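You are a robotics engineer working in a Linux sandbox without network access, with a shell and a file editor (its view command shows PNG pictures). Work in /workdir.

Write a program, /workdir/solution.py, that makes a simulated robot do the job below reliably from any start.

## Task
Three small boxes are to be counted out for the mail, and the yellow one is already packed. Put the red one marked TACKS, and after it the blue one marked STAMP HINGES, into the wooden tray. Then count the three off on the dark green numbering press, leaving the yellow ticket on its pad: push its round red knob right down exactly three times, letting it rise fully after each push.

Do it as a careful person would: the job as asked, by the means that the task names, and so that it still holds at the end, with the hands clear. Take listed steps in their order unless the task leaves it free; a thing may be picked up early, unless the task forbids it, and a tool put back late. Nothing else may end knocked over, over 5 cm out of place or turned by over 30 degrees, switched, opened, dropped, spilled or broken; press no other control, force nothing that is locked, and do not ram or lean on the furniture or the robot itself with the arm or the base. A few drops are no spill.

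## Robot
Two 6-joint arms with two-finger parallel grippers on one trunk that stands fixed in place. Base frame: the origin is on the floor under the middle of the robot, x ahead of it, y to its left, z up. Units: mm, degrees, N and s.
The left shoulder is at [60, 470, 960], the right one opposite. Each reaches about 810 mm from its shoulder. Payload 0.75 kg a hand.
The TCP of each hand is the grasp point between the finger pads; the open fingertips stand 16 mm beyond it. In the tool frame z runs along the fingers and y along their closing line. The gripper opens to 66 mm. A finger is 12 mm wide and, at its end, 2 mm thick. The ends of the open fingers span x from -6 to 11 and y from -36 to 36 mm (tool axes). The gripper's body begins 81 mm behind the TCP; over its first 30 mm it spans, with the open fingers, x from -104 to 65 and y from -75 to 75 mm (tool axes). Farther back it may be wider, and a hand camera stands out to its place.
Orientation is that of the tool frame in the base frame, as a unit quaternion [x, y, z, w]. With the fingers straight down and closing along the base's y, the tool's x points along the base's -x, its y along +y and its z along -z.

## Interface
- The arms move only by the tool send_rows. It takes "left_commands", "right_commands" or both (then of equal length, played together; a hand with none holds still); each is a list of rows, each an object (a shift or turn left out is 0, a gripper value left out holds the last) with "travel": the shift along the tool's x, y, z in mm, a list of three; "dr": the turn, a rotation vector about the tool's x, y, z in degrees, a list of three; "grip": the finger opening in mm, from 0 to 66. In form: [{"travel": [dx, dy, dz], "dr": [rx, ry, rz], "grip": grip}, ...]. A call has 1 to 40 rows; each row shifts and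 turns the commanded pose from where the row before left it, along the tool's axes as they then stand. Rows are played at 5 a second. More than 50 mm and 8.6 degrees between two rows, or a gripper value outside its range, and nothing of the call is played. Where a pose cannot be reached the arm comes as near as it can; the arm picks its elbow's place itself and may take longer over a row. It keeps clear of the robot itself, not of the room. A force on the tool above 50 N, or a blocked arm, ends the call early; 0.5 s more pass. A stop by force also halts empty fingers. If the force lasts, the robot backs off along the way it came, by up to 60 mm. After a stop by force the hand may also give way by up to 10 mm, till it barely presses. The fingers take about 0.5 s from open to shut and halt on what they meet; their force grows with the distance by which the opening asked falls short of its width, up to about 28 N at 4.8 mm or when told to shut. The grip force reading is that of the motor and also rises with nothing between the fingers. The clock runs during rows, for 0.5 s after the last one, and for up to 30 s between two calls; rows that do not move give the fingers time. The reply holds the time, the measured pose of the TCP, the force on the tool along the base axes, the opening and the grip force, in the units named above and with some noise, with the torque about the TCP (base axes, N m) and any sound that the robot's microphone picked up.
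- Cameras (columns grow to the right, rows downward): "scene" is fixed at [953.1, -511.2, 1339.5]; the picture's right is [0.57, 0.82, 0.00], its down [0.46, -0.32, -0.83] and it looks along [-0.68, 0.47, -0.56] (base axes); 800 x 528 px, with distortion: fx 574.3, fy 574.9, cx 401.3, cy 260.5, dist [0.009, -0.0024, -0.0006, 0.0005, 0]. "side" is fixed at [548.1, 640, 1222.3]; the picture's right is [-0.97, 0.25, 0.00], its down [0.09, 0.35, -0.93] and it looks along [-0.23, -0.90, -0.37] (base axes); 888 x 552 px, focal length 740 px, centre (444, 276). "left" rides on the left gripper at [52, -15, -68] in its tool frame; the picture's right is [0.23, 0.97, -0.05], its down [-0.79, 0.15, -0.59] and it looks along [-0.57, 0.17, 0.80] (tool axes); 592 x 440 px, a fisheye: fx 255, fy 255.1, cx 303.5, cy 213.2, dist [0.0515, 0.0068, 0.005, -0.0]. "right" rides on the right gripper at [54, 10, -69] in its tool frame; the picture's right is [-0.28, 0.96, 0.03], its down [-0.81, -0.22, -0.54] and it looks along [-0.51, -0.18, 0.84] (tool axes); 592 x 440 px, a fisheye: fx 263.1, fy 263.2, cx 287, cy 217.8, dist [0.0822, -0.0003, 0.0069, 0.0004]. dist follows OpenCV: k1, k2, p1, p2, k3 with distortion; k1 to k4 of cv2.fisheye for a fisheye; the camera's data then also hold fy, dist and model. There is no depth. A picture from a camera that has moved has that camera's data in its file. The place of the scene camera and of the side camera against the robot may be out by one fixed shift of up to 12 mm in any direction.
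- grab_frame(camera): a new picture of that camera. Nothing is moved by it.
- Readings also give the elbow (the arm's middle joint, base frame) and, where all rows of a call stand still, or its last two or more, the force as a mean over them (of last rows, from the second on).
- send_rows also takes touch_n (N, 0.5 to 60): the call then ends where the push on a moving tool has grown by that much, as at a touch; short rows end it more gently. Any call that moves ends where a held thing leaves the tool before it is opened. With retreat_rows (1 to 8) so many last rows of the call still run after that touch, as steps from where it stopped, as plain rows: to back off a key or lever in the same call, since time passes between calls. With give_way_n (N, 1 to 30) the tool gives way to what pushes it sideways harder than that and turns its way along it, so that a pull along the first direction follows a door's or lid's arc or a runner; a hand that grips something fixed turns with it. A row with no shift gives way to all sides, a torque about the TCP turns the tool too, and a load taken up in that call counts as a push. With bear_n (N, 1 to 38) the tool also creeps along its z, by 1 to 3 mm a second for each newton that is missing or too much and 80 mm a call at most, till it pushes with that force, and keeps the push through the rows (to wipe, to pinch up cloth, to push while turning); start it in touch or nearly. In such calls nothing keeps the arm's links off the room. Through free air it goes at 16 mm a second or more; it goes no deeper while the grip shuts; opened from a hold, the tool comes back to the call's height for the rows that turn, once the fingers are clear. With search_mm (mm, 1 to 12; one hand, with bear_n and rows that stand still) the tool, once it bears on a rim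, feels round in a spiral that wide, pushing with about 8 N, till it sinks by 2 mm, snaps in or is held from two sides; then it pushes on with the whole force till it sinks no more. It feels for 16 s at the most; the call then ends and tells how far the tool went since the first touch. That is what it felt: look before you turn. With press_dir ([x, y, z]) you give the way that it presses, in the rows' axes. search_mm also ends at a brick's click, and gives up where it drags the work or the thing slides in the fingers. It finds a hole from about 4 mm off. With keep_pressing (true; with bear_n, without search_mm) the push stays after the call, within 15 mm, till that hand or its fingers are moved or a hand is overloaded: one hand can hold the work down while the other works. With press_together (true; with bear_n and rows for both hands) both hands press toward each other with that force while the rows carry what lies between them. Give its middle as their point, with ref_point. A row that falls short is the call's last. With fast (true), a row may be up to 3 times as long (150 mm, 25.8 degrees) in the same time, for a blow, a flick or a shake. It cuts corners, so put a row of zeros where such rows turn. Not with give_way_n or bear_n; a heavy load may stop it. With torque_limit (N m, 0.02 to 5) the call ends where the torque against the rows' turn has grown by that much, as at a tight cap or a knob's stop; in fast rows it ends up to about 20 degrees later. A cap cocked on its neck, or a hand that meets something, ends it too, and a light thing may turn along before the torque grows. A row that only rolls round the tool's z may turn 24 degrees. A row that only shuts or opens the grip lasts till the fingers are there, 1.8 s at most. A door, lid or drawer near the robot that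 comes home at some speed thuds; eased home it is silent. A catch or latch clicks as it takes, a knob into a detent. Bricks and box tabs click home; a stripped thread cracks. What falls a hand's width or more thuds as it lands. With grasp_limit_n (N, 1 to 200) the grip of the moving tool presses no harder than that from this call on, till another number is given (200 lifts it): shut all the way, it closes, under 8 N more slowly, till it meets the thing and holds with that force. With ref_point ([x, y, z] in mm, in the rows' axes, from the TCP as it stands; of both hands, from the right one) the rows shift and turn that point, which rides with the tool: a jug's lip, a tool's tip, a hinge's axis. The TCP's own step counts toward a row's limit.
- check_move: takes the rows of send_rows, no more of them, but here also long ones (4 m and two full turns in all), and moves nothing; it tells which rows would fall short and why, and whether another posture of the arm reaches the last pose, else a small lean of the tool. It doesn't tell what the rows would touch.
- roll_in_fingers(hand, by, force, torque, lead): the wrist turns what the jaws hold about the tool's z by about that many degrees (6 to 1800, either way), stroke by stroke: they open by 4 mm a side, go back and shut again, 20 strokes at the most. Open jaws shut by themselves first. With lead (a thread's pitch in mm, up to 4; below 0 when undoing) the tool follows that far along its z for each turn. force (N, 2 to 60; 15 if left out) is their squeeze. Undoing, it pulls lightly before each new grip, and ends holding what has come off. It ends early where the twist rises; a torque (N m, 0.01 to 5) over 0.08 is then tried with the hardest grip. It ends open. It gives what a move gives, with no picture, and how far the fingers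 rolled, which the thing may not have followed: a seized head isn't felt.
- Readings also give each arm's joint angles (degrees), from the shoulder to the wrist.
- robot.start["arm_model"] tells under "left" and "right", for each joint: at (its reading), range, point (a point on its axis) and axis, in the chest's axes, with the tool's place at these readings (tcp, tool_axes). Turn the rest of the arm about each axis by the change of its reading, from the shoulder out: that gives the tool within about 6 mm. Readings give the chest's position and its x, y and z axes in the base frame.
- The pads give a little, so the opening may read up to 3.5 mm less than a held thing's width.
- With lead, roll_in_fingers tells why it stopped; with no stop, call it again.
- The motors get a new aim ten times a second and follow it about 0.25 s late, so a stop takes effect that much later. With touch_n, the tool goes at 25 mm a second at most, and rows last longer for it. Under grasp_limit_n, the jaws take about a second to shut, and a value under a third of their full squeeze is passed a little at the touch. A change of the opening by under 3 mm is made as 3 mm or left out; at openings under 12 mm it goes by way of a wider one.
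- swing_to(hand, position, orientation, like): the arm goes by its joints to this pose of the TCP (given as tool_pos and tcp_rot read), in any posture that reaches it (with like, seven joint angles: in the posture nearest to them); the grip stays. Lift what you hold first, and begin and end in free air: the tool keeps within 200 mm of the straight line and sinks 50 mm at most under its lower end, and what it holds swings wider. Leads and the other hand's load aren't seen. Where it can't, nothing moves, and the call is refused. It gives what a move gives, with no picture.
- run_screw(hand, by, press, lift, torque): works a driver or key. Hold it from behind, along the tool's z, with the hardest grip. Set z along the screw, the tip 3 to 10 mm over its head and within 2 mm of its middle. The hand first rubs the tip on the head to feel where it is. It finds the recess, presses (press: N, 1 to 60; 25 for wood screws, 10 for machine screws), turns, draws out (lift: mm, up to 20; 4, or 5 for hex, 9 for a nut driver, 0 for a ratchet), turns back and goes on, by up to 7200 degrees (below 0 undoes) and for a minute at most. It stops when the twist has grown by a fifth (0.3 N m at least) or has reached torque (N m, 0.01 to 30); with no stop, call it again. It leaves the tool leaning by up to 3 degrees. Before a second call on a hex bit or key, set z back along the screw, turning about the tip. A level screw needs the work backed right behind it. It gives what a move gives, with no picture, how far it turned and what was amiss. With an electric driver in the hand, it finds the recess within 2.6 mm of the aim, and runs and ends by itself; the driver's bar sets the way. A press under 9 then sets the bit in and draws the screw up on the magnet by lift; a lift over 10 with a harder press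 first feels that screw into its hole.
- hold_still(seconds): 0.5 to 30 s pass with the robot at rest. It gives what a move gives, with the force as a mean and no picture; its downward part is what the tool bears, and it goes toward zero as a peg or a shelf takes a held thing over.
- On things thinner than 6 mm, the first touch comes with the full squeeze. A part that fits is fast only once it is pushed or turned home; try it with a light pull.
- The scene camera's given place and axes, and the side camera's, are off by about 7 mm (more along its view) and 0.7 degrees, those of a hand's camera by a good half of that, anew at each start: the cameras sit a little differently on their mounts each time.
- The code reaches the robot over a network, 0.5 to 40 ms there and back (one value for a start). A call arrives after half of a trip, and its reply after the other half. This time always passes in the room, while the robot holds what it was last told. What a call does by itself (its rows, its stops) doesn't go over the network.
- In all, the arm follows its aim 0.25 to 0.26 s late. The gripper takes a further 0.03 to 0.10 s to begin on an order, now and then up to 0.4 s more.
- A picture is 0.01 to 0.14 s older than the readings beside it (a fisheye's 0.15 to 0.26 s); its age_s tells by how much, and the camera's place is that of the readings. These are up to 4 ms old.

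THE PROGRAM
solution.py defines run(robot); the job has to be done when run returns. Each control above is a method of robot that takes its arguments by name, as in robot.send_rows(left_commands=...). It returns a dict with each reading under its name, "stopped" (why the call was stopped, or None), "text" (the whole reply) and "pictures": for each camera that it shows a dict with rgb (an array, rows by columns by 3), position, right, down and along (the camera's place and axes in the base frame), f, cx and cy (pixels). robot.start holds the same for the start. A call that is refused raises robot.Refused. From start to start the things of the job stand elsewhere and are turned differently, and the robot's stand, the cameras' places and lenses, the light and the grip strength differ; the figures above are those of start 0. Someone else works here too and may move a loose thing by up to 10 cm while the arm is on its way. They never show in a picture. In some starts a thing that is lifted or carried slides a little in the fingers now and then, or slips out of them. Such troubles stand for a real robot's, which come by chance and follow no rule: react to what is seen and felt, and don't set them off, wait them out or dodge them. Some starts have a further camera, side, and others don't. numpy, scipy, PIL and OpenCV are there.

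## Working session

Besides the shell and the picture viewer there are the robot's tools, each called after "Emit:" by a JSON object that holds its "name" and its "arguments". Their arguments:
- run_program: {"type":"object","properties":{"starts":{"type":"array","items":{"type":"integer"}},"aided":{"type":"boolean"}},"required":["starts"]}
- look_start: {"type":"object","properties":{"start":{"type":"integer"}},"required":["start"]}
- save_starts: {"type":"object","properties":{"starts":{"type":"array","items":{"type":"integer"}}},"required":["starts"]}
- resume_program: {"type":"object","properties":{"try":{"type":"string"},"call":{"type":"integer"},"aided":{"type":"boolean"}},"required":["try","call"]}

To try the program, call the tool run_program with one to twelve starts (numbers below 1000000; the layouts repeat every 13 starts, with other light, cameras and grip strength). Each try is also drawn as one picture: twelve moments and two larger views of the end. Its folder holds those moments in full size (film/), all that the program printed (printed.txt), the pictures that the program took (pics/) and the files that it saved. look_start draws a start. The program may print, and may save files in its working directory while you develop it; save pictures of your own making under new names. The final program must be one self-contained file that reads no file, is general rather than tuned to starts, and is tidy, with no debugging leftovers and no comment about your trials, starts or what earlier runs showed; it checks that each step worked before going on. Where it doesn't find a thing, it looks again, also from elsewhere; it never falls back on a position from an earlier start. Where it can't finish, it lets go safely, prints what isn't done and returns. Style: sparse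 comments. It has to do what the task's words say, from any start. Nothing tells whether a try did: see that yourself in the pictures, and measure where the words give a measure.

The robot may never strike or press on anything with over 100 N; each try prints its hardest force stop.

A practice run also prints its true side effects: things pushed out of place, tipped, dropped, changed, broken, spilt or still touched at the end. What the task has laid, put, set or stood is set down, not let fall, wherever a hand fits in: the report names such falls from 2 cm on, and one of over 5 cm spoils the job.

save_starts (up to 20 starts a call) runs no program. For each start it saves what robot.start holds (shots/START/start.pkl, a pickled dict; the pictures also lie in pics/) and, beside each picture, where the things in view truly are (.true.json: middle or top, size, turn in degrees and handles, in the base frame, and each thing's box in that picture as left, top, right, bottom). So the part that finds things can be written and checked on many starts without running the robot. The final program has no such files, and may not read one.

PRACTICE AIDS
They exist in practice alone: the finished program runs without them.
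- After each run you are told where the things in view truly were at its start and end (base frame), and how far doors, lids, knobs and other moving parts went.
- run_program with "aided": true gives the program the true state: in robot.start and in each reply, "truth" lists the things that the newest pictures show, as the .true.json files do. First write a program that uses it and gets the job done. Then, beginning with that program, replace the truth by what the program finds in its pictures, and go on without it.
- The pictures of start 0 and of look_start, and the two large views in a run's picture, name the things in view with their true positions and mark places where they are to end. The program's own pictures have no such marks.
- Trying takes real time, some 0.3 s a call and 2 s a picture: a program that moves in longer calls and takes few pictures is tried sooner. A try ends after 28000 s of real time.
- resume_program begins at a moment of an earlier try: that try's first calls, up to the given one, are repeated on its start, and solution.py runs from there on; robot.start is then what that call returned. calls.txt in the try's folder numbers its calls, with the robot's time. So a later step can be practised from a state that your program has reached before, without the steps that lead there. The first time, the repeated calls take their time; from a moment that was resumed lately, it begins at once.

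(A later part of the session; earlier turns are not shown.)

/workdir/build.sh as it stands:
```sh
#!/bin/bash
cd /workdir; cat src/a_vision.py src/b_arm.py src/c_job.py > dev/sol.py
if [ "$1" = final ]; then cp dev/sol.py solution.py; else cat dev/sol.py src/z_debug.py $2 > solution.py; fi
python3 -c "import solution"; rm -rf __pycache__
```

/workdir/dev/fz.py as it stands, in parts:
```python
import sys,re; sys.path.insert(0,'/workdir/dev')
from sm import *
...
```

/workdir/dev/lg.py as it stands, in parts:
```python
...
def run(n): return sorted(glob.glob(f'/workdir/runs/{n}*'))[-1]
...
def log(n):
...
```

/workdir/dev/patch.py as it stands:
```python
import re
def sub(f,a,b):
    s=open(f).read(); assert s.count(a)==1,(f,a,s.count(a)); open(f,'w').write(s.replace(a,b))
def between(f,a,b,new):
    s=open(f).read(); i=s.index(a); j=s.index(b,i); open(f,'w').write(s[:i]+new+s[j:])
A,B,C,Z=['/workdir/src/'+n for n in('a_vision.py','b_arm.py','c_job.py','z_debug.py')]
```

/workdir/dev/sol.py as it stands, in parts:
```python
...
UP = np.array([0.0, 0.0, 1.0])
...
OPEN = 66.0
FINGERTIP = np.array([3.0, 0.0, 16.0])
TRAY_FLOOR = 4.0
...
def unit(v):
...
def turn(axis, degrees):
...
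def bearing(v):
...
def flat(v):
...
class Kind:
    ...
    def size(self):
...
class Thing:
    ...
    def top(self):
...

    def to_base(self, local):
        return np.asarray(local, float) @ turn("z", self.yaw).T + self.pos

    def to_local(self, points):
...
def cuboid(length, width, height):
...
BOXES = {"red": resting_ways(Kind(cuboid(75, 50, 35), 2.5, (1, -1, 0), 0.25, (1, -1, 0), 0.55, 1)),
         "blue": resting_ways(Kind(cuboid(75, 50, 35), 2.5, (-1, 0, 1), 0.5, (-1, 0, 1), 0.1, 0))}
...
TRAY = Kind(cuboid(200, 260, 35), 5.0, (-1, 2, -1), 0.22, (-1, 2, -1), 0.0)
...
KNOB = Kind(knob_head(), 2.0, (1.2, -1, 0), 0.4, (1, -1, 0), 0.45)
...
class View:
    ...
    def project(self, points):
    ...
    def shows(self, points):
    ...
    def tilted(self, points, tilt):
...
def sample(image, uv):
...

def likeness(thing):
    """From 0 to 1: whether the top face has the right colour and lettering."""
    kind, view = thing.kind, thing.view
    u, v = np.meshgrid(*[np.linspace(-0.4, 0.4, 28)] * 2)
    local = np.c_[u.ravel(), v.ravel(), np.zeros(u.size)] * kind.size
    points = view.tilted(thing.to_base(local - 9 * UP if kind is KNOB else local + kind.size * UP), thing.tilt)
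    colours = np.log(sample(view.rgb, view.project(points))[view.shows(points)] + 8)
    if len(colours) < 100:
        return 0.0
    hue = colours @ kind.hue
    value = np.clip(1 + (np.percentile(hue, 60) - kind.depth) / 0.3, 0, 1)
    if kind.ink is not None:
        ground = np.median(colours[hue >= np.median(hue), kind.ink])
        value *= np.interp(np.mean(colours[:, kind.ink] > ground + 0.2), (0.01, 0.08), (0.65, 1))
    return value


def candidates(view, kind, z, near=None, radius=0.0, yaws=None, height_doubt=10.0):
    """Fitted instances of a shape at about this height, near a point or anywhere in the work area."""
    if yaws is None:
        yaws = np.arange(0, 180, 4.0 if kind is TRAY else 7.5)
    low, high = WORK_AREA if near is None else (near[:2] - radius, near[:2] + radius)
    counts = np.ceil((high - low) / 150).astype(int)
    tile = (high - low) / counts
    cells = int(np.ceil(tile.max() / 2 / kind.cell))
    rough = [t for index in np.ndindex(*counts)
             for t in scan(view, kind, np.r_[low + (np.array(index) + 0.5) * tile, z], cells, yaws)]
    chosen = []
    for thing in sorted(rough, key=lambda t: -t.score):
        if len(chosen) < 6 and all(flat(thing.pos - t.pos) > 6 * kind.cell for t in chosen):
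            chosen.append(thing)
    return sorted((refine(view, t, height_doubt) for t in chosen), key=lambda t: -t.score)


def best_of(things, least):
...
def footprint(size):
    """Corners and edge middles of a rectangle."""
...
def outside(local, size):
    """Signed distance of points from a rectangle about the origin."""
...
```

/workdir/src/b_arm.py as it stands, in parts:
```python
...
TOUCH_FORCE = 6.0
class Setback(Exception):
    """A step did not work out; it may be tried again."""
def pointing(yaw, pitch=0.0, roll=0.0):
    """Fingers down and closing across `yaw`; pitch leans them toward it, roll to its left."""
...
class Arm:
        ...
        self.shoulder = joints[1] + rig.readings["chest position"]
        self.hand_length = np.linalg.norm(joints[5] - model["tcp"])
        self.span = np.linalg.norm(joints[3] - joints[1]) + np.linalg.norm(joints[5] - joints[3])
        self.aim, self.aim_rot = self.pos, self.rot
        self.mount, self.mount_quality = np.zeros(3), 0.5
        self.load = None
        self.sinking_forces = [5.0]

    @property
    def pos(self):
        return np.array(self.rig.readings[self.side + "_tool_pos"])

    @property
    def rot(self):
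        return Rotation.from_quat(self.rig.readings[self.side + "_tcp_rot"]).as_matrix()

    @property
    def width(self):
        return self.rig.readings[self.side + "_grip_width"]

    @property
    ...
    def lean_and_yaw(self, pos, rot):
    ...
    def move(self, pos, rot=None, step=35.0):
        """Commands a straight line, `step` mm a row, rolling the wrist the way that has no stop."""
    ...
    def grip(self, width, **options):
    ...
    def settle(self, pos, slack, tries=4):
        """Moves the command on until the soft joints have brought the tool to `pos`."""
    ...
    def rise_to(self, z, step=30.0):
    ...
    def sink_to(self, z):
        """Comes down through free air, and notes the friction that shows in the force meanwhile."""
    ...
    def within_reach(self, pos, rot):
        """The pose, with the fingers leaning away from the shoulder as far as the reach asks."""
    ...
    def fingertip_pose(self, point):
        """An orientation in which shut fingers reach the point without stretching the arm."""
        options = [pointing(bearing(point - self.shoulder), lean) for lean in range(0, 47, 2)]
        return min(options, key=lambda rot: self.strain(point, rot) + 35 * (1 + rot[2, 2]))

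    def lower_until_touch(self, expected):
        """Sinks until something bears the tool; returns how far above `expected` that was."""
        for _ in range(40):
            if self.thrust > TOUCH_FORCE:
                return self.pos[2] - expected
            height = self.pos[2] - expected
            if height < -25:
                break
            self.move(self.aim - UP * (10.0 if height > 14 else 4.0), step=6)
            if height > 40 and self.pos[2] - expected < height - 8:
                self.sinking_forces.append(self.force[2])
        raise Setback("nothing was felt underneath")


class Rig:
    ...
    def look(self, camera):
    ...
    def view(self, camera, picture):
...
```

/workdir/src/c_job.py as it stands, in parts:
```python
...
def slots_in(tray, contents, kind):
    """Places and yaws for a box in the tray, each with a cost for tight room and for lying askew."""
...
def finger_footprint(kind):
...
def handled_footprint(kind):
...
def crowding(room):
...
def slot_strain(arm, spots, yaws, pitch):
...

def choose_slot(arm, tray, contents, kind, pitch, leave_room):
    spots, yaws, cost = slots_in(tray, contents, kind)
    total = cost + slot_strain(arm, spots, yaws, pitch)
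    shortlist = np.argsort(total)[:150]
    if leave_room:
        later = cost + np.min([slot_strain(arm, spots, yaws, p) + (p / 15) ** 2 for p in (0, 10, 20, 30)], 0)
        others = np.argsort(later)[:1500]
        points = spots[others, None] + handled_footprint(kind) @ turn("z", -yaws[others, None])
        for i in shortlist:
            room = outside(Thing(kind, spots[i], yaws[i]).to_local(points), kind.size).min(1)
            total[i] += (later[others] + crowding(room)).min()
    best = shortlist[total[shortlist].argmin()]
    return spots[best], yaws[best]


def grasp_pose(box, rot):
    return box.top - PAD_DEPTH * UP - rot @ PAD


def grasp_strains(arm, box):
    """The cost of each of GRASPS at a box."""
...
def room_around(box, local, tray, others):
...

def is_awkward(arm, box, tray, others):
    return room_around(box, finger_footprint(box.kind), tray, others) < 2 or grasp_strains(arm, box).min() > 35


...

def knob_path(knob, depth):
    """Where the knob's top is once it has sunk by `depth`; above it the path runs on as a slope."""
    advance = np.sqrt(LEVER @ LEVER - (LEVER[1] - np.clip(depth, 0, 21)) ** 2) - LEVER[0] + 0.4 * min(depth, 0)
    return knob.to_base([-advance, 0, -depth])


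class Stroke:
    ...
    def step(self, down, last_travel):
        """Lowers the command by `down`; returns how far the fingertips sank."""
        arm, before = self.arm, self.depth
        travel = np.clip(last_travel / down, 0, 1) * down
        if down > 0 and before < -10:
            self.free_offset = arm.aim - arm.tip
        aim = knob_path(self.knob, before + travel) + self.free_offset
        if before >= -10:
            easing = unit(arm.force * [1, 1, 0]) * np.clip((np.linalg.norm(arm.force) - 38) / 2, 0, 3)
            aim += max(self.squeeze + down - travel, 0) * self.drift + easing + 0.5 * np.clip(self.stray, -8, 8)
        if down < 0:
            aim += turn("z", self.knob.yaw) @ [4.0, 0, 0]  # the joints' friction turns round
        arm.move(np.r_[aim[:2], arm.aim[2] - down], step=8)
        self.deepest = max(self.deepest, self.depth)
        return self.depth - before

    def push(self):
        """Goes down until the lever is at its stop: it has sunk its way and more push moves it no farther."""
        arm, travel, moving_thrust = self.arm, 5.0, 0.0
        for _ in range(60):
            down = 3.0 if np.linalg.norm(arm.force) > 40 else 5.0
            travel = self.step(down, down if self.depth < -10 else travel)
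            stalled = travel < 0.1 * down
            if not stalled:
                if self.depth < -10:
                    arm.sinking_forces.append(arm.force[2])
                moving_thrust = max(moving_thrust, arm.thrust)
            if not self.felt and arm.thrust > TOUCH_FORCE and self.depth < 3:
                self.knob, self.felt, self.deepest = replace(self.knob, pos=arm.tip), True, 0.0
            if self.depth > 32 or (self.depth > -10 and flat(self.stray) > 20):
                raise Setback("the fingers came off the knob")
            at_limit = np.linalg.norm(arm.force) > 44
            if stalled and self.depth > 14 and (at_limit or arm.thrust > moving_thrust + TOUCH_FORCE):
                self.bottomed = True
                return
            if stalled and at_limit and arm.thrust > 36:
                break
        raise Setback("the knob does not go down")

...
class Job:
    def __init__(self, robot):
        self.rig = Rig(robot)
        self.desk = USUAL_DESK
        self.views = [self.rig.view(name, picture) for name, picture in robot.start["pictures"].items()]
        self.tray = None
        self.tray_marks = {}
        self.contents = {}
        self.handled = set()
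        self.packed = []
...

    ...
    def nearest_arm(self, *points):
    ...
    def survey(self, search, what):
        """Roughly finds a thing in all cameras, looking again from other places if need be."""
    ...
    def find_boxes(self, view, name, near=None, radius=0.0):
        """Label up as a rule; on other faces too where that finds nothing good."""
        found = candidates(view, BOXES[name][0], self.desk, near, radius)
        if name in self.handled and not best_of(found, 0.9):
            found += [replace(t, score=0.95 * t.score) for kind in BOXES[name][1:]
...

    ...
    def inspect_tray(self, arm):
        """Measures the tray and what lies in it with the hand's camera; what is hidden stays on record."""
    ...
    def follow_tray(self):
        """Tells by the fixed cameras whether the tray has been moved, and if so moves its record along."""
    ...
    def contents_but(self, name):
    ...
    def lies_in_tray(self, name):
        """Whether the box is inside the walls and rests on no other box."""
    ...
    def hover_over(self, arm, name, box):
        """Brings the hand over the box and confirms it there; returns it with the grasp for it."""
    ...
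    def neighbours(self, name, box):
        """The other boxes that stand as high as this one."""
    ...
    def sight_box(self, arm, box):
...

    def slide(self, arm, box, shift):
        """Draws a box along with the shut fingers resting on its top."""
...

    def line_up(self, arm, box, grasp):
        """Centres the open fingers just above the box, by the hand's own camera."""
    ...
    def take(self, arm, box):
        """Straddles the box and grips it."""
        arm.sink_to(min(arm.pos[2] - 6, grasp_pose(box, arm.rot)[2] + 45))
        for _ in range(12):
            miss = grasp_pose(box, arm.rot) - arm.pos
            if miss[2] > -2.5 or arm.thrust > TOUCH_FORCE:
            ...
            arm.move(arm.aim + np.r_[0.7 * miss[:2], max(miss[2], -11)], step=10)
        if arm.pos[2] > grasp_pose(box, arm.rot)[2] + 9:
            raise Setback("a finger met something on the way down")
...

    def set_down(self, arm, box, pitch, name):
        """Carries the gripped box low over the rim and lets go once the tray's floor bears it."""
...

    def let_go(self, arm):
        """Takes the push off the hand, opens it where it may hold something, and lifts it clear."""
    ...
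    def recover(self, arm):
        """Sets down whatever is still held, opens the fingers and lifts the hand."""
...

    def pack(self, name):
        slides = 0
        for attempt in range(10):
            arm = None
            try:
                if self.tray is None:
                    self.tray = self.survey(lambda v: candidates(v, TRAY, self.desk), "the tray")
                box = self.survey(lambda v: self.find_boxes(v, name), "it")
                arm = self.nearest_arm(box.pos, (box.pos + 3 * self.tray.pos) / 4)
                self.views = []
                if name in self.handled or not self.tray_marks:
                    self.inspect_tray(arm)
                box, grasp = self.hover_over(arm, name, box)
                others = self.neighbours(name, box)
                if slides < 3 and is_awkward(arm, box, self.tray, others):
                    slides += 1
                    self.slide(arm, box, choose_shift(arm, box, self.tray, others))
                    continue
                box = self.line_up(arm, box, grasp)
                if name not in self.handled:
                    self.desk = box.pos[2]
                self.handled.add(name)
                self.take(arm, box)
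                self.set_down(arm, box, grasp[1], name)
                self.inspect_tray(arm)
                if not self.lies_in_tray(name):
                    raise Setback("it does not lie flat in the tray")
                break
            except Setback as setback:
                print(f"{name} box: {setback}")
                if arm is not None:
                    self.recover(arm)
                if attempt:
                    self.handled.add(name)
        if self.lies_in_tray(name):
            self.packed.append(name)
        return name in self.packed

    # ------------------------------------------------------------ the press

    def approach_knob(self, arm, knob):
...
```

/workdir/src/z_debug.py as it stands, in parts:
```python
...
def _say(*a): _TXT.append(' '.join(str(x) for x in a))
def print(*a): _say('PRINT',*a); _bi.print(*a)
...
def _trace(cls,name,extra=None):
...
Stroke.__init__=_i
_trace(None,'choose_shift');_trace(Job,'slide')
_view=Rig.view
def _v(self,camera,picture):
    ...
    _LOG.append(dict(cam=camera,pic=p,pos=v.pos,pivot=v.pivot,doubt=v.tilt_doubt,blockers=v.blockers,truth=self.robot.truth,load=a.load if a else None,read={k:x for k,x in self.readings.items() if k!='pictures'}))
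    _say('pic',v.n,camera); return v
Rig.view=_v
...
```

```bash
cd /workdir && cat > /tmp/e.py <<'E'
import sys; sys.path.insert(0,'/workdir/dev')
from patch import *
between(A,'def likeness(','def candidates(','''def face_colours(thing, middle, across):
    """Log colours of what shows of the face with this middle, which lies square to the axis `across`."""
    u, v = np.meshgrid(*[np.linspace(-0.4, 0.4, 28)] * 2)
    local = np.insert(np.c_[u.ravel(), v.ravel()], across, 0, axis=1) * thing.kind.size + middle
    points = thing.view.tilted(thing.to_base(local), thing.tilt)
    return np.log(sample(thing.view.rgb, thing.view.project(points))[thing.view.shows(points)] + 8)


def lettered_share(colours, kind):
    hue = colours @ kind.hue
    return np.mean(colours[:, kind.ink] > np.median(colours[hue >= np.median(hue), kind.ink]) + 0.2)


def likeness(thing):
    """From 0 to 1: whether the top face has the right colour and lettering."""
    kind = thing.kind
    colours = face_colours(thing, -9 * UP if kind is KNOB else kind.size * UP, 2)
    if len(colours) < 100:
        return 0.0
    value = np.clip(1 + (np.percentile(colours @ kind.hue, 60) - kind.depth) / 0.3, 0, 1)
    if kind.ink is not None:
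        value *= np.interp(lettered_share(colours, kind), (0.01, 0.08), (0.65, 1))
    return value


''')
sub(A,'''    def to_base(self, local):''','''    @property
    def tipped(self):
        return self.kind.size[2] > self.kind.size[1]

    def to_base(self, local):''')
between(C,'def choose_slot(','def grasp_pose(','''def choose_slot(arm, tray, contents, kind, pitch, leave_room):
    """With `leave_room`, a place stays free that the next box reaches without passing over this one."""
    spots, yaws, cost = slots_in(tray, contents, kind)
    total = cost + slot_strain(arm, spots, yaws, pitch)
    shortlist = np.argsort(total)[:900:3]
    if leave_room:
        inward = -0.02 * np.sign(arm.shoulder[1]) * spots[:, 1]
        later = cost + inward + np.min([slot_strain(arm, spots, yaws, p) + (p / 15) ** 2 for p in (0, 10, 20, 30)], 0)
        others = np.argsort(later)[:1500]
        points = spots[others, None] + handled_footprint(kind) @ turn("z", -yaws[others, None])
        for i in shortlist:
            room = outside(Thing(kind, spots[i], yaws[i]).to_local(points), kind.size).min(1)
            total[i] += (later[others] + crowding(room)).min() - inward[i]
    best = shortlist[total[shortlist].argmin()]
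    return spots[best], yaws[best]


''')
between(C,'def is_awkward(','def knob_path(','''def fallen_middle(box, side):
    """Where a tipped box, with its label on this side, lies once it is toppled label up (in its own axes)."""
    return np.array([0, -side * (box.kind.size[1] + box.kind.size[2]) / 2, 0])


def plan_nudge(arm, box, label_side, tray, others):
    """Start and stroke of the shut fingertips for a box that is tipped, too far off or hemmed in; else None."""
    length, width, height = size = box.kind.size
    axes = turn("z", box.yaw)
    body, fingers = footprint(size), finger_footprint(box.kind)
    if box.tipped and room_around(box, footprint([length, height, 0]) + fallen_middle(box, label_side), tray, others) > 5:
        return box.to_base([0, -3 * label_side, height - 10]), axes @ [0, -45 * label_side, 0]
    if grasp_strains(arm, box).min() > 45:
        radial = unit((box.pos - arm.shoulder) * [1, 1, 0]) @ axes
        back = np.sign(radial) * (abs(radial) == abs(radial).max())
        pull = -unit(back + radial)
        way = max(d for d in range(30, 91, 10) if d == 30 or room_around(box, body + d * pull, tray, others) > 16)
        start = back * size / 2 + radial * 17 / (radial @ back) + (height - 12) * UP
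        return box.to_base(start), axes @ pull * (way + 10)
    if room_around(box, fingers, tray, others) < 2 and box.top[2] < tray.top[2] + 30:
        def start(end, side):
            return np.array([end * (length / 2 + 15), side * (width / 2 - 10), height - 15])

        def room(corner):
            end, side = corner
            after = replace(box, pos=box.to_base([-45 * end, -10 * side, 0]), yaw=box.yaw + 20 * end * side)
            return min(2 * room_around(box, start(end, side)[None], tray, others) - 12,
                       room_around(after, fingers, tray, others), room_around(after, body, tray, others) + 10)

        end, side = max(itertools.product((1, -1), repeat=2), key=room)
        if room((end, side)) > -8:
            return box.to_base(start(end, side)), axes @ [-60 * end, 0, 0]
    return None


''')
between(C,'    def slide(','    def line_up(','''    def label_side(self, arm, name, box):
        """On which side of a tipped box, along its own y, the label is; 0 if it is not tipped."""
        if not box.tipped:
            return 0
        hover, rot, shares = arm.aim, arm.aim_rot, {1: 0.04, -1: 0.04}
        for side in shares:
            arm.move(*arm.within_reach(hover + turn("z", box.yaw) @ [0, 85 * side, 0], rot))
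            seen = best_of(candidates(self.rig.look(arm.side), box.kind, box.pos[2], box.pos, 30, [box.yaw]), 0.5)
            if seen and side * seen.to_local(seen.view.pos)[1] > 50:
                colours = face_colours(seen, box.kind.size * [0, side / 2, 0.5], 1)
                if len(colours) > 300:
                    shares[side] = lettered_share(colours, BOXES[name][0])
        arm.move(hover, rot)
        return max(shares, key=shares.get)

    def nudge(self, arm, box, start, stroke):
        """Brings the shut fingertips down at `start`, or onto what is there, and draws them lightly along."""
        rot = arm.fingertip_pose(start + 30 * UP)
        arm.move(box.top - rot @ [0, 0, 105], rot)
        seen = self.sight_box(arm, box)
        start = start + seen.pos - box.pos
        arm.grip(0)
        target = start - rot @ FINGERTIP
        arm.move(target + 55 * UP, step=20)
        arm.settle(target, (4, 4, np.inf), tries=2)
        arm.sink_to(target[2] + 35)
        arm.feel_down_to(target)
        begin = arm.tip
        for _ in range(int(flat(stroke) / 6) + 4):
            if (arm.tip - begin) @ unit(stroke) > flat(stroke) - 3:
                break
            lift = arm.thrust - 4 if arm.thrust > 4 else max(arm.thrust - 4, start[2] - arm.tip[2])
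            tip = arm.aim + arm.aim_rot @ FINGERTIP + 6 * unit(stroke) + UP * np.clip(lift, -4, 6)
            rot = arm.fingertip_pose(arm.tip + 30 * UP)
            arm.move(tip - rot @ FINGERTIP, rot)
        self.let_go(arm)

''')
between(C,'        for _ in range(12):\n            miss = grasp_pose','        if arm.pos[2] > grasp_pose','        arm.feel_down_to(grasp_pose(box, arm.rot))\n')
sub(B,'''    def lower_until_touch(''','''    def feel_down_to(self, target):
        """Sinks in short steps to the target, or until something bears the tool."""
        for _ in range(12):
            miss = target - self.pos
            if miss[2] > -2.5 or self.thrust > TOUCH_FORCE:
                return
            self.move(self.aim + np.r_[0.7 * miss[:2], max(miss[2], -11)], step=10)

    def lower_until_touch(''')
sub(B,'range(0, 47, 2)','range(0, 49)')
between(C,'    def set_down(','    def let_go(','''    def set_down(self, arm, name, box, pitch, label_side):
        """Carries the gripped box low over the rim and lets go once the tray's floor bears it.

        A tipped box is given room beside it to be toppled into."""
        unturn = turn("z", 90 - bearing(arm.rot[:, 1]))
        hold, plot = unturn @ (arm.pos - box.pos) * [1, 0, 1], box.kind
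        if box.tipped:
            length, width, height = box.kind.size
            plot = replace(plot, points=cuboid(length, width + height, height))
            hold += unturn @ turn("z", box.yaw) @ [0, label_side * height / 2, 0]
        self.contents.pop(name, None)
        tallest = max([TRAY.size[2]] + [t.kind.size[2] + TRAY_FLOOR for t in self.contents.values()])
        blocked = []
        for _ in range(6):
            arm.rise_to(max(self.desk + tallest, box.pos[2]) + hold[2] + 20, step=15)
            self.follow_tray()
            spot, yaw = choose_slot(arm, self.tray, self.contents_but(name) + blocked, plot, pitch,
                                    len(self.packed) + 1 < len(BOXES) and not box.tipped)
            target = np.r_[spot[:2], self.desk + TRAY_FLOOR] + turn("z", yaw) @ hold
            arm.move(np.r_[target[:2], arm.aim[2]], pointing(yaw, pitch), step=22)
            if not arm.holding:
                raise Setback("it slipped out")
            if self.follow_tray():
                continue
            height = arm.lower_until_touch(target[2])
            if not arm.holding:
                raise Setback("it slipped out")
            if height < 20:
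                self.let_go(arm)
                return
            blocked.append(Thing(replace(plot, points=cuboid(1, 1, 1)), spot, yaw))
        raise Setback("it does not come down on the tray's floor")

''')
between(C,'    def pack(','    # ------------------------------------------------------------ the press','''    def pack(self, name):
        nudges = 0
        for attempt in range(12):
            arm = None
            try:
                if self.tray is None:
                    self.tray = self.survey(lambda v: candidates(v, TRAY, self.desk), "the tray")
                box = self.survey(lambda v: self.find_boxes(v, name), "it")
                arm = self.nearest_arm(box.pos, (box.pos + 3 * self.tray.pos) / 4)
                self.views = []
                if name in self.upset or not self.tray_marks:
                    self.inspect_tray(arm)
                box, grasp = self.hover_over(arm, name, box)
                side = self.label_side(arm, name, box)
                plan = plan_nudge(arm, box, side, self.tray, self.neighbours(name, box))
                if plan and nudges < 2 + attempt / 3:
                    nudges += 1
                    self.upset.add(name)
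                    self.nudge(arm, box, *plan)
                    continue
                box = self.line_up(arm, box, grasp)
                if name not in self.upset:
                    self.desk = box.pos[2]
                self.upset.add(name)
                self.take(arm, box)
                self.set_down(arm, name, box, grasp[1], side)
                if not box.tipped:
                    self.upset.remove(name)
                self.inspect_tray(arm)
                if box.tipped or not self.lies_in_tray(name):
                    self.upset.add(name)
                    raise Setback("it does not lie flat in the tray")
                break
            except Setback as setback:
                print(f"{name} box: {setback}")
                if arm is not None:
                    self.recover(arm)
                if attempt:
                    self.upset.add(name)
        if self.lies_in_tray(name):
            self.packed.append(name)
        return name in self.packed

''')
sub(C,'self.handled = set()','self.upset = set()  # boxes that may no longer lie label up')
sub(C,'if name in self.handled and','if name in self.upset and')
sub(C,'0.5 * np.clip(self.stray','0.7 * np.clip(self.stray')
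sub(C,'np.linalg.norm(arm.force) > 44','np.linalg.norm(arm.force) > 43')
sub(C,'''            if stalled and self.depth > 14 and (at_limit or arm.thrust > moving_thrust + TOUCH_FORCE):''','''            firm = arm.thrust > moving_thrust + TOUCH_FORCE
            if stalled and ((firm and self.depth > 14) or (at_limit and self.depth > 17)):''')
sub(C,'if stalled and at_limit and arm.thrust > 36:','if stalled and firm and at_limit:')
sub(Z,"_trace(None,'choose_shift');_trace(Job,'slide')","_trace(None,'plan_nudge');_trace(Job,'nudge');_trace(Job,'label_side')")
sub(Z,"_say('pic',v.n,camera); return v","_say('pic',v.n,camera,[(b['centre'],b['yaw'],b['tilt']) for b in self.robot.truth or [] if b['name']=='supply box'][:2] if a and a.side=='right' else ''); return v")
E
python3 /tmp/e.py && cat > dev/x_drop.py <<'E'


# dev: let the first carry of each box go somewhere over the rim
_mv=Arm.move; _sd=Job.set_down; _st={'n':set(),'go':None}
def _sd2(self,arm,name,box,*a):
    if name not in _st['n']: _st['n'].add(name); _st['go']=self
    return _sd(self,arm,name,box,*a)
def _mv2(self,pos,rot=None,step=35.):
    j=_st['go']
    if j is not None and step==22:
        _st['go']=None; rng=np.random.default_rng(int(abs(self.pos[0])*10))
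        want=rng.uniform(-30,24); a=self.aim
        f=min(np.linspace(0,1,100),key=lambda f:abs(outside(j.tray.to_local(a+f*(pos-a)),TRAY.size)-want))
        x,y,yaw=self.lean_and_yaw(a,self.aim_rot)*(1-f)+f*self.lean_and_yaw(pos,rot)
        _mv(self,a+f*(pos-a),Rotation.from_rotvec([x,y,0],degrees=True).as_matrix()@pointing(yaw),step)
        self.grip(OPEN); self.load=None; raise Setback('TEST DROP %.0f'%want)
    return _mv(self,pos,rot,step)
Job.set_down=_sd2; Arm.move=_mv2
E
./build.sh dev dev/x_drop.py
```

```text
(no output)
```

Emit:
{"name": "run_program", "arguments": {"starts": [5,12,3,6], "aided": true}}

```text
start 5: the program ran to its end; ended at 536 s after 541 calls; force stops 0; side effects: none; picture: runs/010_start5/film.png
truly, at the start (base frame, mm): supply box middle [639.0, -257.0, 739.0], turned -81.0 degrees; outgoing mail tray top [460.0, -96.0, 726.0], turned 179.0 degrees; supply box middle [499.0, -349.0, 739.0], turned -72.0 degrees; numbering press knob middle [466.0, 178.0, 797.0], turned to -0.0 degrees (shut 0.0, open 18.0); supply box middle [507.0, -2.0, 743.0], turned 179.0 degrees; lot ticket middle [439.0, 166.0, 735.0], turned -156.0 degrees; outgoing mail tray middle [460.0, -96.0, 739.0], turned 179.0 degrees; numbering press middle [470.0, 179.0, 765.0], turned -66.0 degrees; receipt card middle [629.0, 80.0, 723.0], turned -88.0 degrees; ink pad middle [666.0, -110.0, 729.0], turned -76.0 degrees
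truly, at the end (base frame, mm): supply box middle [436.0, -64.0, 743.0], turned 178.0 degrees; outgoing mail tray top [460.0, -96.0, 726.0], turned 179.0 degrees; supply box middle [440.0, -147.0, 743.0], turned -2.0 degrees; numbering press knob middle [466.0, 178.0, 797.0], turned to -0.0 degrees (shut 0.0, open 18.0); lot ticket middle [439.0, 166.0, 735.0], turned -156.0 degrees; bookplate card middle [558.0, 440.0, 723.0], turned -67.0 degrees; numbering press middle [470.0, 179.0, 765.0], turned -66.0 degrees
truly, parts that move: numbering press knob turns from 0 (shut) to 18 (open) degrees: -0 at the start, -0 to 16.8 on the way, -0 at the end; desk right top drawer slides from 0 (shut) to 360 (open) mm: 0 at the start, 0 to 0 on the way, 0 at the end; postage printer print key slides from 0 (shut) to 3 (open) mm: -0 at the start, -0 to -0 on the way, -0 at the end; postal scale tare key slides from 0 (shut) to 3 (open) mm: -0 at the start, -0 to -0 on the way, -0 at the end; desk right second drawer slides from 0 (shut) to 360 (open) mm: 37.4 at the start, 37.4 to 37.4 on the way, 37.4 at the end
red box: TEST DROP -1
red box: it is no longer under the hand
blue box: TEST DROP 15
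blue box: it does not lie flat in the tray
blue box: it does not lie flat in the tray
Done: both boxes packed and the knob pushed three times.

start 12: the program ran to its end; ended at 282 s after 290 calls; force stops 0; side effects: none; picture: runs/010_start12/film.png
truly, at the start (base frame, mm): supply box middle [472.0, -323.0, 755.0], turned -98.0 degrees; outgoing mail tray top [495.0, -100.0, 741.0], turned -179.0 degrees; supply box middle [649.0, -304.0, 755.0], turned 68.0 degrees; numbering press knob middle [495.0, 126.0, 812.0], turned to -0.0 degrees (shut 0.0, open 18.0); lot ticket middle [466.0, 125.0, 750.0], turned -178.0 degrees; supply box middle [538.0, -4.0, 759.0], turned -179.0 degrees; outgoing mail tray middle [495.0, -100.0, 755.0], turned -179.0 degrees; numbering press middle [499.0, 126.0, 780.0], turned -88.0 degrees
truly, at the end (base frame, mm): supply box middle [487.0, -94.0, 759.0], turned -151.0 degrees; outgoing mail tray top [497.0, -100.0, 741.0], turned -179.0 degrees; supply box middle [551.0, -171.0, 759.0], turned 0.0 degrees; numbering press knob middle [495.0, 126.0, 812.0], turned to -0.0 degrees (shut 0.0, open 18.0); lot ticket middle [466.0, 125.0, 750.0], turned -178.0 degrees; bookplate card middle [612.0, 399.0, 738.0], turned -83.0 degrees
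truly, parts that move: numbering press knob turns from 0 (shut) to 18 (open) degrees: -0 at the start, -0 to 16.8 on the way, -0 at the end; desk right top drawer slides from 0 (shut) to 360 (open) mm: 0 at the start, 0 to 0 on the way, 0 at the end; desk right second drawer slides from 0 (shut) to 360 (open) mm: 36.8 at the start, 36.8 to 36.8 on the way, 36.8 at the end; postal scale tare key slides from 0 (shut) to 3 (open) mm: -0 at the start, -0 to -0 on the way, -0 at the end; postage printer print key slides from 0 (shut) to 3 (open) mm: -0 at the start, -0 to -0 on the way, -0 at the end
red box: TEST DROP -23
blue box: TEST DROP -27
blue box: it is not where it was seen
Done: both boxes packed and the knob pushed three times.

start 3: the program ran to its end; ended at 303 s after 219 calls; force stops 0; side effects: supply box tipped; supply box was let fall 3 cm into its place; picture: runs/010_start3/film.png
truly, at the start (base frame, mm): supply box middle [348.0, -383.0, 745.0], turned -121.0 degrees; outgoing mail tray top [433.0, -163.0, 732.0], turned -166.0 degrees; supply box middle [595.0, -327.0, 745.0], turned -9.0 degrees; numbering press knob middle [473.0, 102.0, 803.0], turned to -0.0 degrees (shut 0.0, open 18.0); supply box middle [454.0, -60.0, 749.0], turned -166.0 degrees; lot ticket middle [443.0, 103.0, 741.0], turned 178.0 degrees; outgoing mail tray middle [433.0, -163.0, 745.0], turned -166.0 degrees; numbering press middle [477.0, 102.0, 771.0], turned -92.0 degrees
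truly, at the end (base frame, mm): supply box middle [351.0, -309.0, 773.0], turned -124.0 degrees; outgoing mail tray top [434.0, -163.0, 732.0], turned -166.0 degrees; supply box middle [595.0, -327.0, 745.0], turned -9.0 degrees; numbering press knob middle [473.0, 102.0, 803.0], turned to -0.0 degrees (shut 0.0, open 18.0); outgoing mail tray middle [434.0, -163.0, 745.0], turned -166.0 degrees; bookplate card middle [596.0, 419.0, 729.0], turned -94.0 degrees
truly, parts that move: numbering press knob turns from 0 (shut) to 18 (open) degrees: -0 at the start, -0 to -0 on the way, -0 at the end; desk right top drawer slides from 0 (shut) to 360 (open) mm: 0 at the start, 0 to 0 on the way, 0 at the end
red box: TEST DROP -3
red box: it is not where it was seen
red box: it is not where it was seen
red box: it is not where it was seen
red box: it is not where it was seen
red box: it is not where it was seen
red box: it is not where it was seen
red box: it is not where it was seen
red box: it is not where it was seen
red box: it is not where it was seen
red box: it is not where it was seen
red box: it is not where it was seen
Not done: the red box is not in the tray; the blue box is not in the tray; the knob was pushed 0 of 3 times

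start 6: the program ran to its end; ended at 1408 s after 1276 calls; force stops 0; side effects: out tray tipped; supply box tipped; supply box on the floor; supply box was pushed out of place; out tray was pushed out of place; out tray is still touched; picture: runs/010_start6/film.png
truly, at the start (base frame, mm): supply box middle [425.0, -307.0, 740.0], turned -161.0 degrees; outgoing mail tray top [385.0, -26.0, 726.0], turned -180.0 degrees; supply box middle [310.0, -364.0, 740.0], turned 150.0 degrees; numbering press knob middle [411.0, 203.0, 797.0], turned to -0.0 degrees (shut 0.0, open 18.0); supply box middle [429.0, 69.0, 744.0], turned -180.0 degrees; outgoing mail tray middle [385.0, -26.0, 740.0], turned -180.0 degrees; lot ticket middle [381.0, 205.0, 735.0], turned 178.0 degrees; numbering press middle [414.0, 203.0, 765.0], turned -92.0 degrees; receipt card middle [570.0, 79.0, 723.0], turned -69.0 degrees; book middle [653.0, -305.0, 840.0], turned -150.0 degrees; ink pad middle [591.0, -98.0, 729.0], turned -126.0 degrees; small parcel middle [614.0, 273.0, 752.0], turned -106.0 degrees
truly, at the end (base frame, mm): supply box middle [-7.0, -441.0, 17.0], turned -87.0 degrees; outgoing mail tray top [163.0, -8.0, 232.0], turned 178.0 degrees; supply box middle [249.0, -179.0, 740.0], turned -136.0 degrees; numbering press knob middle [411.0, 203.0, 797.0], turned to -0.0 degrees (shut 0.0, open 18.0); lot ticket middle [381.0, 205.0, 735.0], turned 178.0 degrees; numbering press middle [414.0, 203.0, 765.0], turned -92.0 degrees; bookplate card middle [538.0, 464.0, 723.0], turned -65.0 degrees; book middle [653.0, -305.0, 840.0], turned -150.0 degrees
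truly, parts that move: numbering press knob turns from 0 (shut) to 18 (open) degrees: -0 at the start, -0 to -0 on the way, -0 at the end; desk right top drawer slides from 0 (shut) to 360 (open) mm: 0 at the start, 0 to 0 on the way, 0 at the end; desk right second drawer slides from 0 (shut) to 360 (open) mm: 31.9 at the start, 31.9 to 31.9 on the way, 31.9 at the end; postal scale tare key slides from 0 (shut) to 3 (open) mm: -0 at the start, -0 to -0 on the way, -0 at the end; postage printer print key slides from 0 (shut) to 3 (open) mm: -0 at the start, -0 to -0 on the way, -0 at the end
red box: it is no longer under the hand
red box: TEST DROP 9
red box: it does not lie flat in the tray
red box: it is not to be seen
red box: it is not to be seen
red box: it is not to be seen
red box: it is not to be seen
red box: it is not to be seen
blue box: TEST DROP -5
blue box: the tray cannot be made out
blue box: the tray cannot be made out
blue box: the tray cannot be made out
blue box: the tray cannot be made out
blue box: the tray cannot be made out
blue box: the tray cannot be made out
blue box: the tray cannot be made out
blue box: the tray cannot be made out
blue box: the tray cannot be made out
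blue box: the tray cannot be made out
blue box: the tray cannot be made out
Not done: the blue box is not in the tray; the knob was pushed 0 of 3 times
```

```bash
cd /workdir && cat > dev/ev.sh <<'E'
#!/bin/bash
grep -E "^# (survey|hover|choose_slot|lower|plan_nudge|label_side|nudge|take|follow_tray True)|PRINT|^pic [0-9]+ right" runs/$1/trace.txt | awk '/^pic/{k=$0; sub(/^pic [0-9]+ right/,"",k); if(k==p)next; p=k} /label_side 0|plan_nudge None/{next} {print}' | sed -E 's/\.[0-9]([], ])/\1/g; s/tilt \[[^]]*\]//; s/ +/ /g' | cut -c1-150
E
chmod +x dev/ev.sh; dev/ev.sh 010_start6 | head -32; echo; dev/ev.sh 010_start3 | sed -n 6,14p
```

```text
pic 1 right [([425, -307, 740], -161, 0), ([310, -364, 740], 150, 0)]
# survey <[374 -28 718] yaw -0 s 0.80 h 35 pic 3> 
# survey <[ 426 -306 728] yaw 19 s 0.99 h 35 pic 0> 
# hover_over (<[ 422 -301 725] yaw 25 s 0.97 h 35 pic 7>,[19 0. 0. ]) 
pic 8 right [([442, -357, 740], -161, 0), ([310, -364, 740], 150, 0)]
PRINT red box: it is no longer under the hand
# survey <[ 441 -360 724] yaw 24 s 0.95 h 35 pic 12> 
# hover_over (<[ 436 -353 723] yaw 24 s 0.99 h 35 pic 13>,[24 0. 0. ]) 
# take None 
# choose_slot ([400 -71 728],22.0) 
PRINT red box: TEST DROP 9
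pic 21 right [([428, -195, 747], -168, 90), ([310, -364, 740], 150, 0)]
# survey <[ 420 -189 723] yaw 11 s 0.54 h 50 pic 19> 
# hover_over (<[ 424 -199. 724] yaw 19 s 0.80 h 50 pic 25>,[11 0. 0. ]) 
# label_side -1 
# take None 
# choose_slot ([375 -64 725],96.9) 
# lower_until_touch 3 
pic 36 right [([407, -66, 751], -90, 90), ([310, -364, 740], 150, 0)]
PRINT red box: it does not lie flat in the tray
# survey <[401 -61 718] yaw 89 s 0.93 h 50 pic 39> 
# hover_over (<[406 -59 722] yaw 96 s 0.95 h 50 pic 46>,[89 5. 0. ]) 
# label_side -1 
# plan_nudge ([403 -59 762],[-44 -4 0. ]) 
# nudge None 
pic 53 right [([357, -75, 751], -89, 90), ([310, -364, 740], 150, 0)]
# survey <[354. -75 717] yaw 91 s 0.82 h 50 pic 50> 
# hover_over (<[356. -70. 722] yaw 97 s 0.95 h 50 pic 58>,[91. 0. 0.]) 
# label_side -1 
# plan_nudge ([353 -70 762],[-44 -5 0. ]) 
# nudge None 
pic 65 right [([308, -84, 751], -86, 90), ([310, -364, 740], 150, 0)]

# choose_slot ([ 413 -143 724],28.1) 
PRINT red box: TEST DROP -3
pic 14 right [([351, -309, 773], -124, 46), ([595, -327, 745], -9, 0)]
# survey <[ 338 -307 728] yaw 139 s 0.56 h 75 pic 14> 
PRINT red box: it is not where it was seen
# survey <[ 346 -303 736] yaw 77 s 0.61 h 35 pic 20> 
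PRINT red box: it is not where it was seen
# survey <[ 351 -304 727] yaw 77 s 0.59 h 35 pic 28> 
PRINT red box: it is not where it was seen
```

View /workdir/runs/010_start6/film.png

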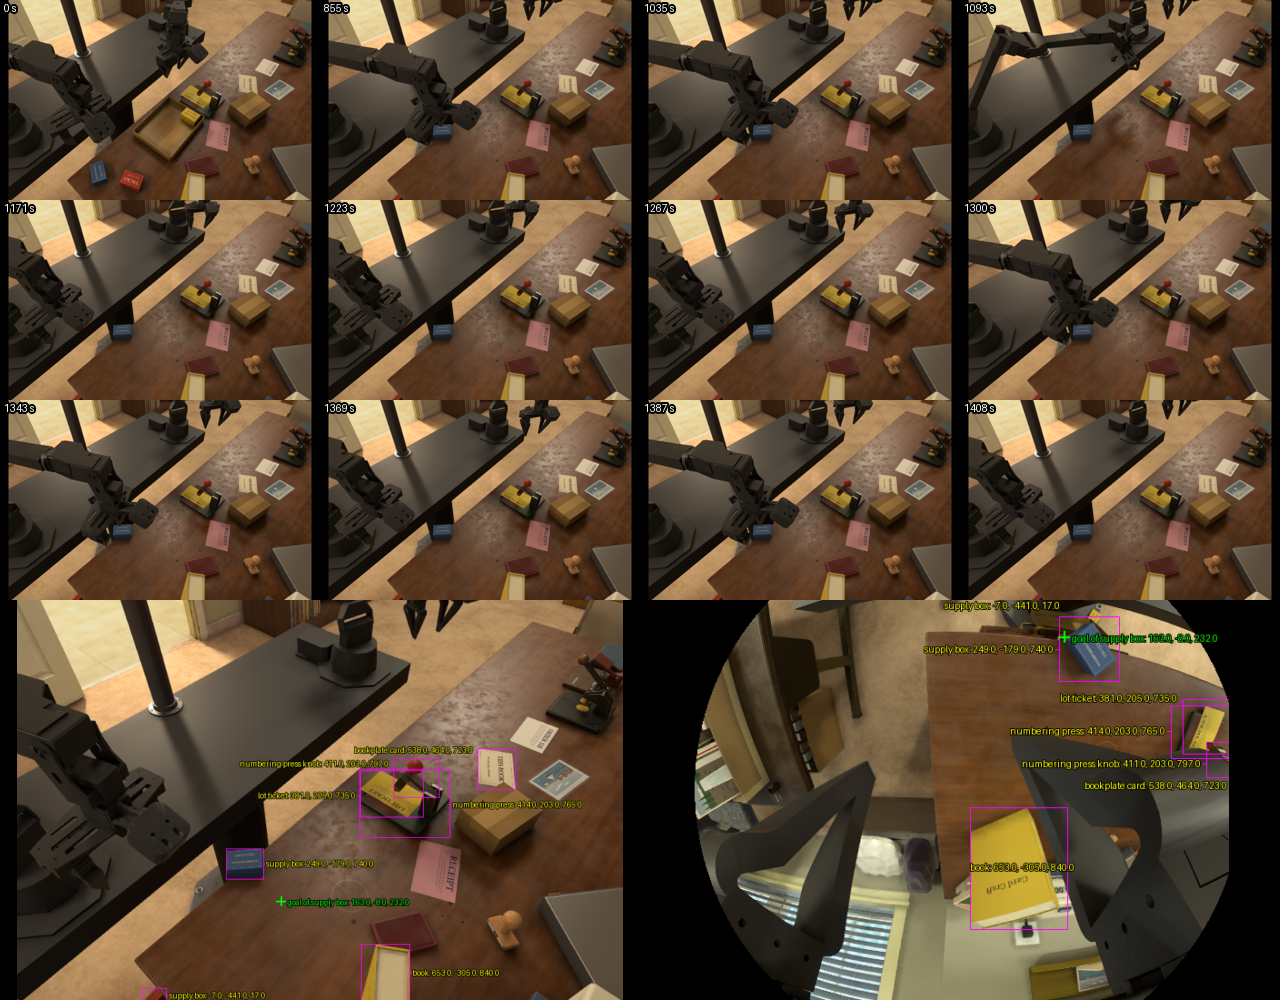

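```bash
cd /workdir && dev/ev.sh 010_start5 | grep -v -E "survey|take|choose_slot" | head -34; echo; dev/ev.sh 010_start12 | grep -v -E "survey|take|choose_slot"
```

```text
pic 1 right [([639, -257, 739], -81, 0), ([499, -349, 739], -72, 0)]
# hover_over (<[ 642 -255 723] yaw 94 s 0.97 h 35 pic 7>,[ 99 15. -16. ]) 
PRINT red box: TEST DROP -1
pic 15 right [([593, -213, 747], -100, 90), ([499, -349, 739], -72, 0)]
# hover_over (<[ 595 -207 725. ] yaw 76 s 0.86 h 50 pic 19>,[80 20. -2. ]) 
# label_side -1 
pic 22 right [([622, -291, 747], -99, 90), ([499, -349, 739], -72, 0)]
PRINT red box: it is no longer under the hand
# hover_over (<[ 628 -289 720] yaw 78 s 0.94 h 50 pic 30>,[81 20. -2. ]) 
# label_side -1 
# plan_nudge ([ 625 -289 760],[-44 9. 0. ]) 
# nudge None 
pic 37 right [([580, -285, 739], -99, 0), ([499, -349, 739], -72, 0)]
# hover_over (<[ 579 -282 723] yaw 77 s 0.97 h 35 pic 41>,[77 10. -2. ]) 
# lower_until_touch -1 
pic 45 right [([436, -64, 743], 178, 0), ([499, -349, 739], -72, 0)]
# hover_over (<[ 499. -344 722] yaw 104 s 1.00 h 35 pic 52>,[289 0. 0. ]) 
PRINT blue box: TEST DROP 15
pic 59 right [([436, -64, 743], 178, 0), ([452, -279, 747], -15, 90)]
# hover_over (<[ 447 -272 721] yaw 160 s 0.94 h 50 pic 63>,[345 0. 0. ]) 
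# label_side 1 
# lower_until_touch -0 
pic 70 right [([436, -64, 743], 178, 0), ([478, -154, 751], 89, 90)]
PRINT blue box: it does not lie flat in the tray
# hover_over (<[ 476 -155 724] yaw 85 s 0.95 h 50 pic 80>,[89 5. 0. ]) 
# label_side -1 
# plan_nudge ([ 473 -155 764],[-44 3 0. ]) 
# nudge None 
pic 87 right [([436, -64, 743], 178, 0), ([425, -153, 751], 92, 90)]
# hover_over (<[ 419 -155 726] yaw 87 s 0.94 h 50 pic 91>,[93 0. 0. ]) 
# label_side -1 
# lower_until_touch -0 
pic 98 right [([436, -64, 743], 178, 0), ([480, -150, 751], 89, 90)]
PRINT blue box: it does not lie flat in the tray

pic 1 right [([472, -323, 755], -98, 0), ([649, -304, 755], 68, 0)]
# hover_over (<[ 472. -332 736] yaw 86 s 0.98 h 35 pic 7>,[86 5. 0. ]) 
PRINT red box: TEST DROP -23
pic 14 right [([473, -174, 759], -105, 0), ([649, -304, 755], 68, 0)]
# hover_over (<[ 488 -186. 731] yaw 80 s 0.91 h 35 pic 18>,[74 5. 0. ]) 
# lower_until_touch -0 
pic 23 right [([487, -94, 759], -151, 0), ([649, -304, 755], 68, 0)]
# hover_over (<[ 645 -299 727] yaw 72 s 0.99 h 35 pic 30>,[67 25. -2. ]) 
PRINT blue box: TEST DROP -27
pic 37 right [([487, -94, 759], -151, 0), ([570, -210, 790], 19, 0)]
PRINT blue box: it is not where it was seen
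# hover_over (<[ 572. -220 768] yaw 23 s 0.97 h 35 pic 50>,[22 15. 0. ]) 
# lower_until_touch 3 
pic 56 right [([487, -94, 759], -151, 0), ([551, -171, 759], 0, 0)]
PRINT Done: both boxes packed and the knob pushed three times.
```

```bash
cd /workdir && cat > /tmp/a.py <<'E'
import sys,re; sys.path.insert(0,'dev')
from lg import *
n='010_start6'; p=None;c=0
for l in open(run(n)+'/trace.txt'):
    if l.startswith('pic'):
        i=int(l.split()[1]); T=[(x['centre'],x['tilt']) for x in log(n)[i]['truth'] if 'mail tray' in x['name'] and 'centre' in x]
        if T and T!=p: print(i,T); p=T
    elif re.match('# (plan_nudge \(|take)|PRINT',l): print('  ',l[:70].strip()); c+='not to be' in l
    if c: break
E
python3 /tmp/a.py 2>/dev/null
```

```text
0 [([385.0, -26.0, 740.0], 0)]
   PRINT red box: it is no longer under the hand
   # take None
   PRINT red box: TEST DROP 9
   # take None
   PRINT red box: it does not lie flat in the tray
   # plan_nudge ([403.1 -59.6 762.5],[-44.7  -4.9   0. ])
50 [([337.0, -35.0, 740.0], 0)]
   # plan_nudge ([353.1 -70.4 762.7],[-44.6  -5.9   0. ])
62 [([290.0, -44.0, 740.0], 0)]
   # plan_nudge ([303.1 -79.6 763.1],[-44.3  -8.    0. ])
74 [([245.0, -55.0, 740.0], 0)]
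   # plan_nudge ([249.4 -94.1 765.3],[-43.9  -9.9   0. ])
   PRINT red box: it is not to be seen
```

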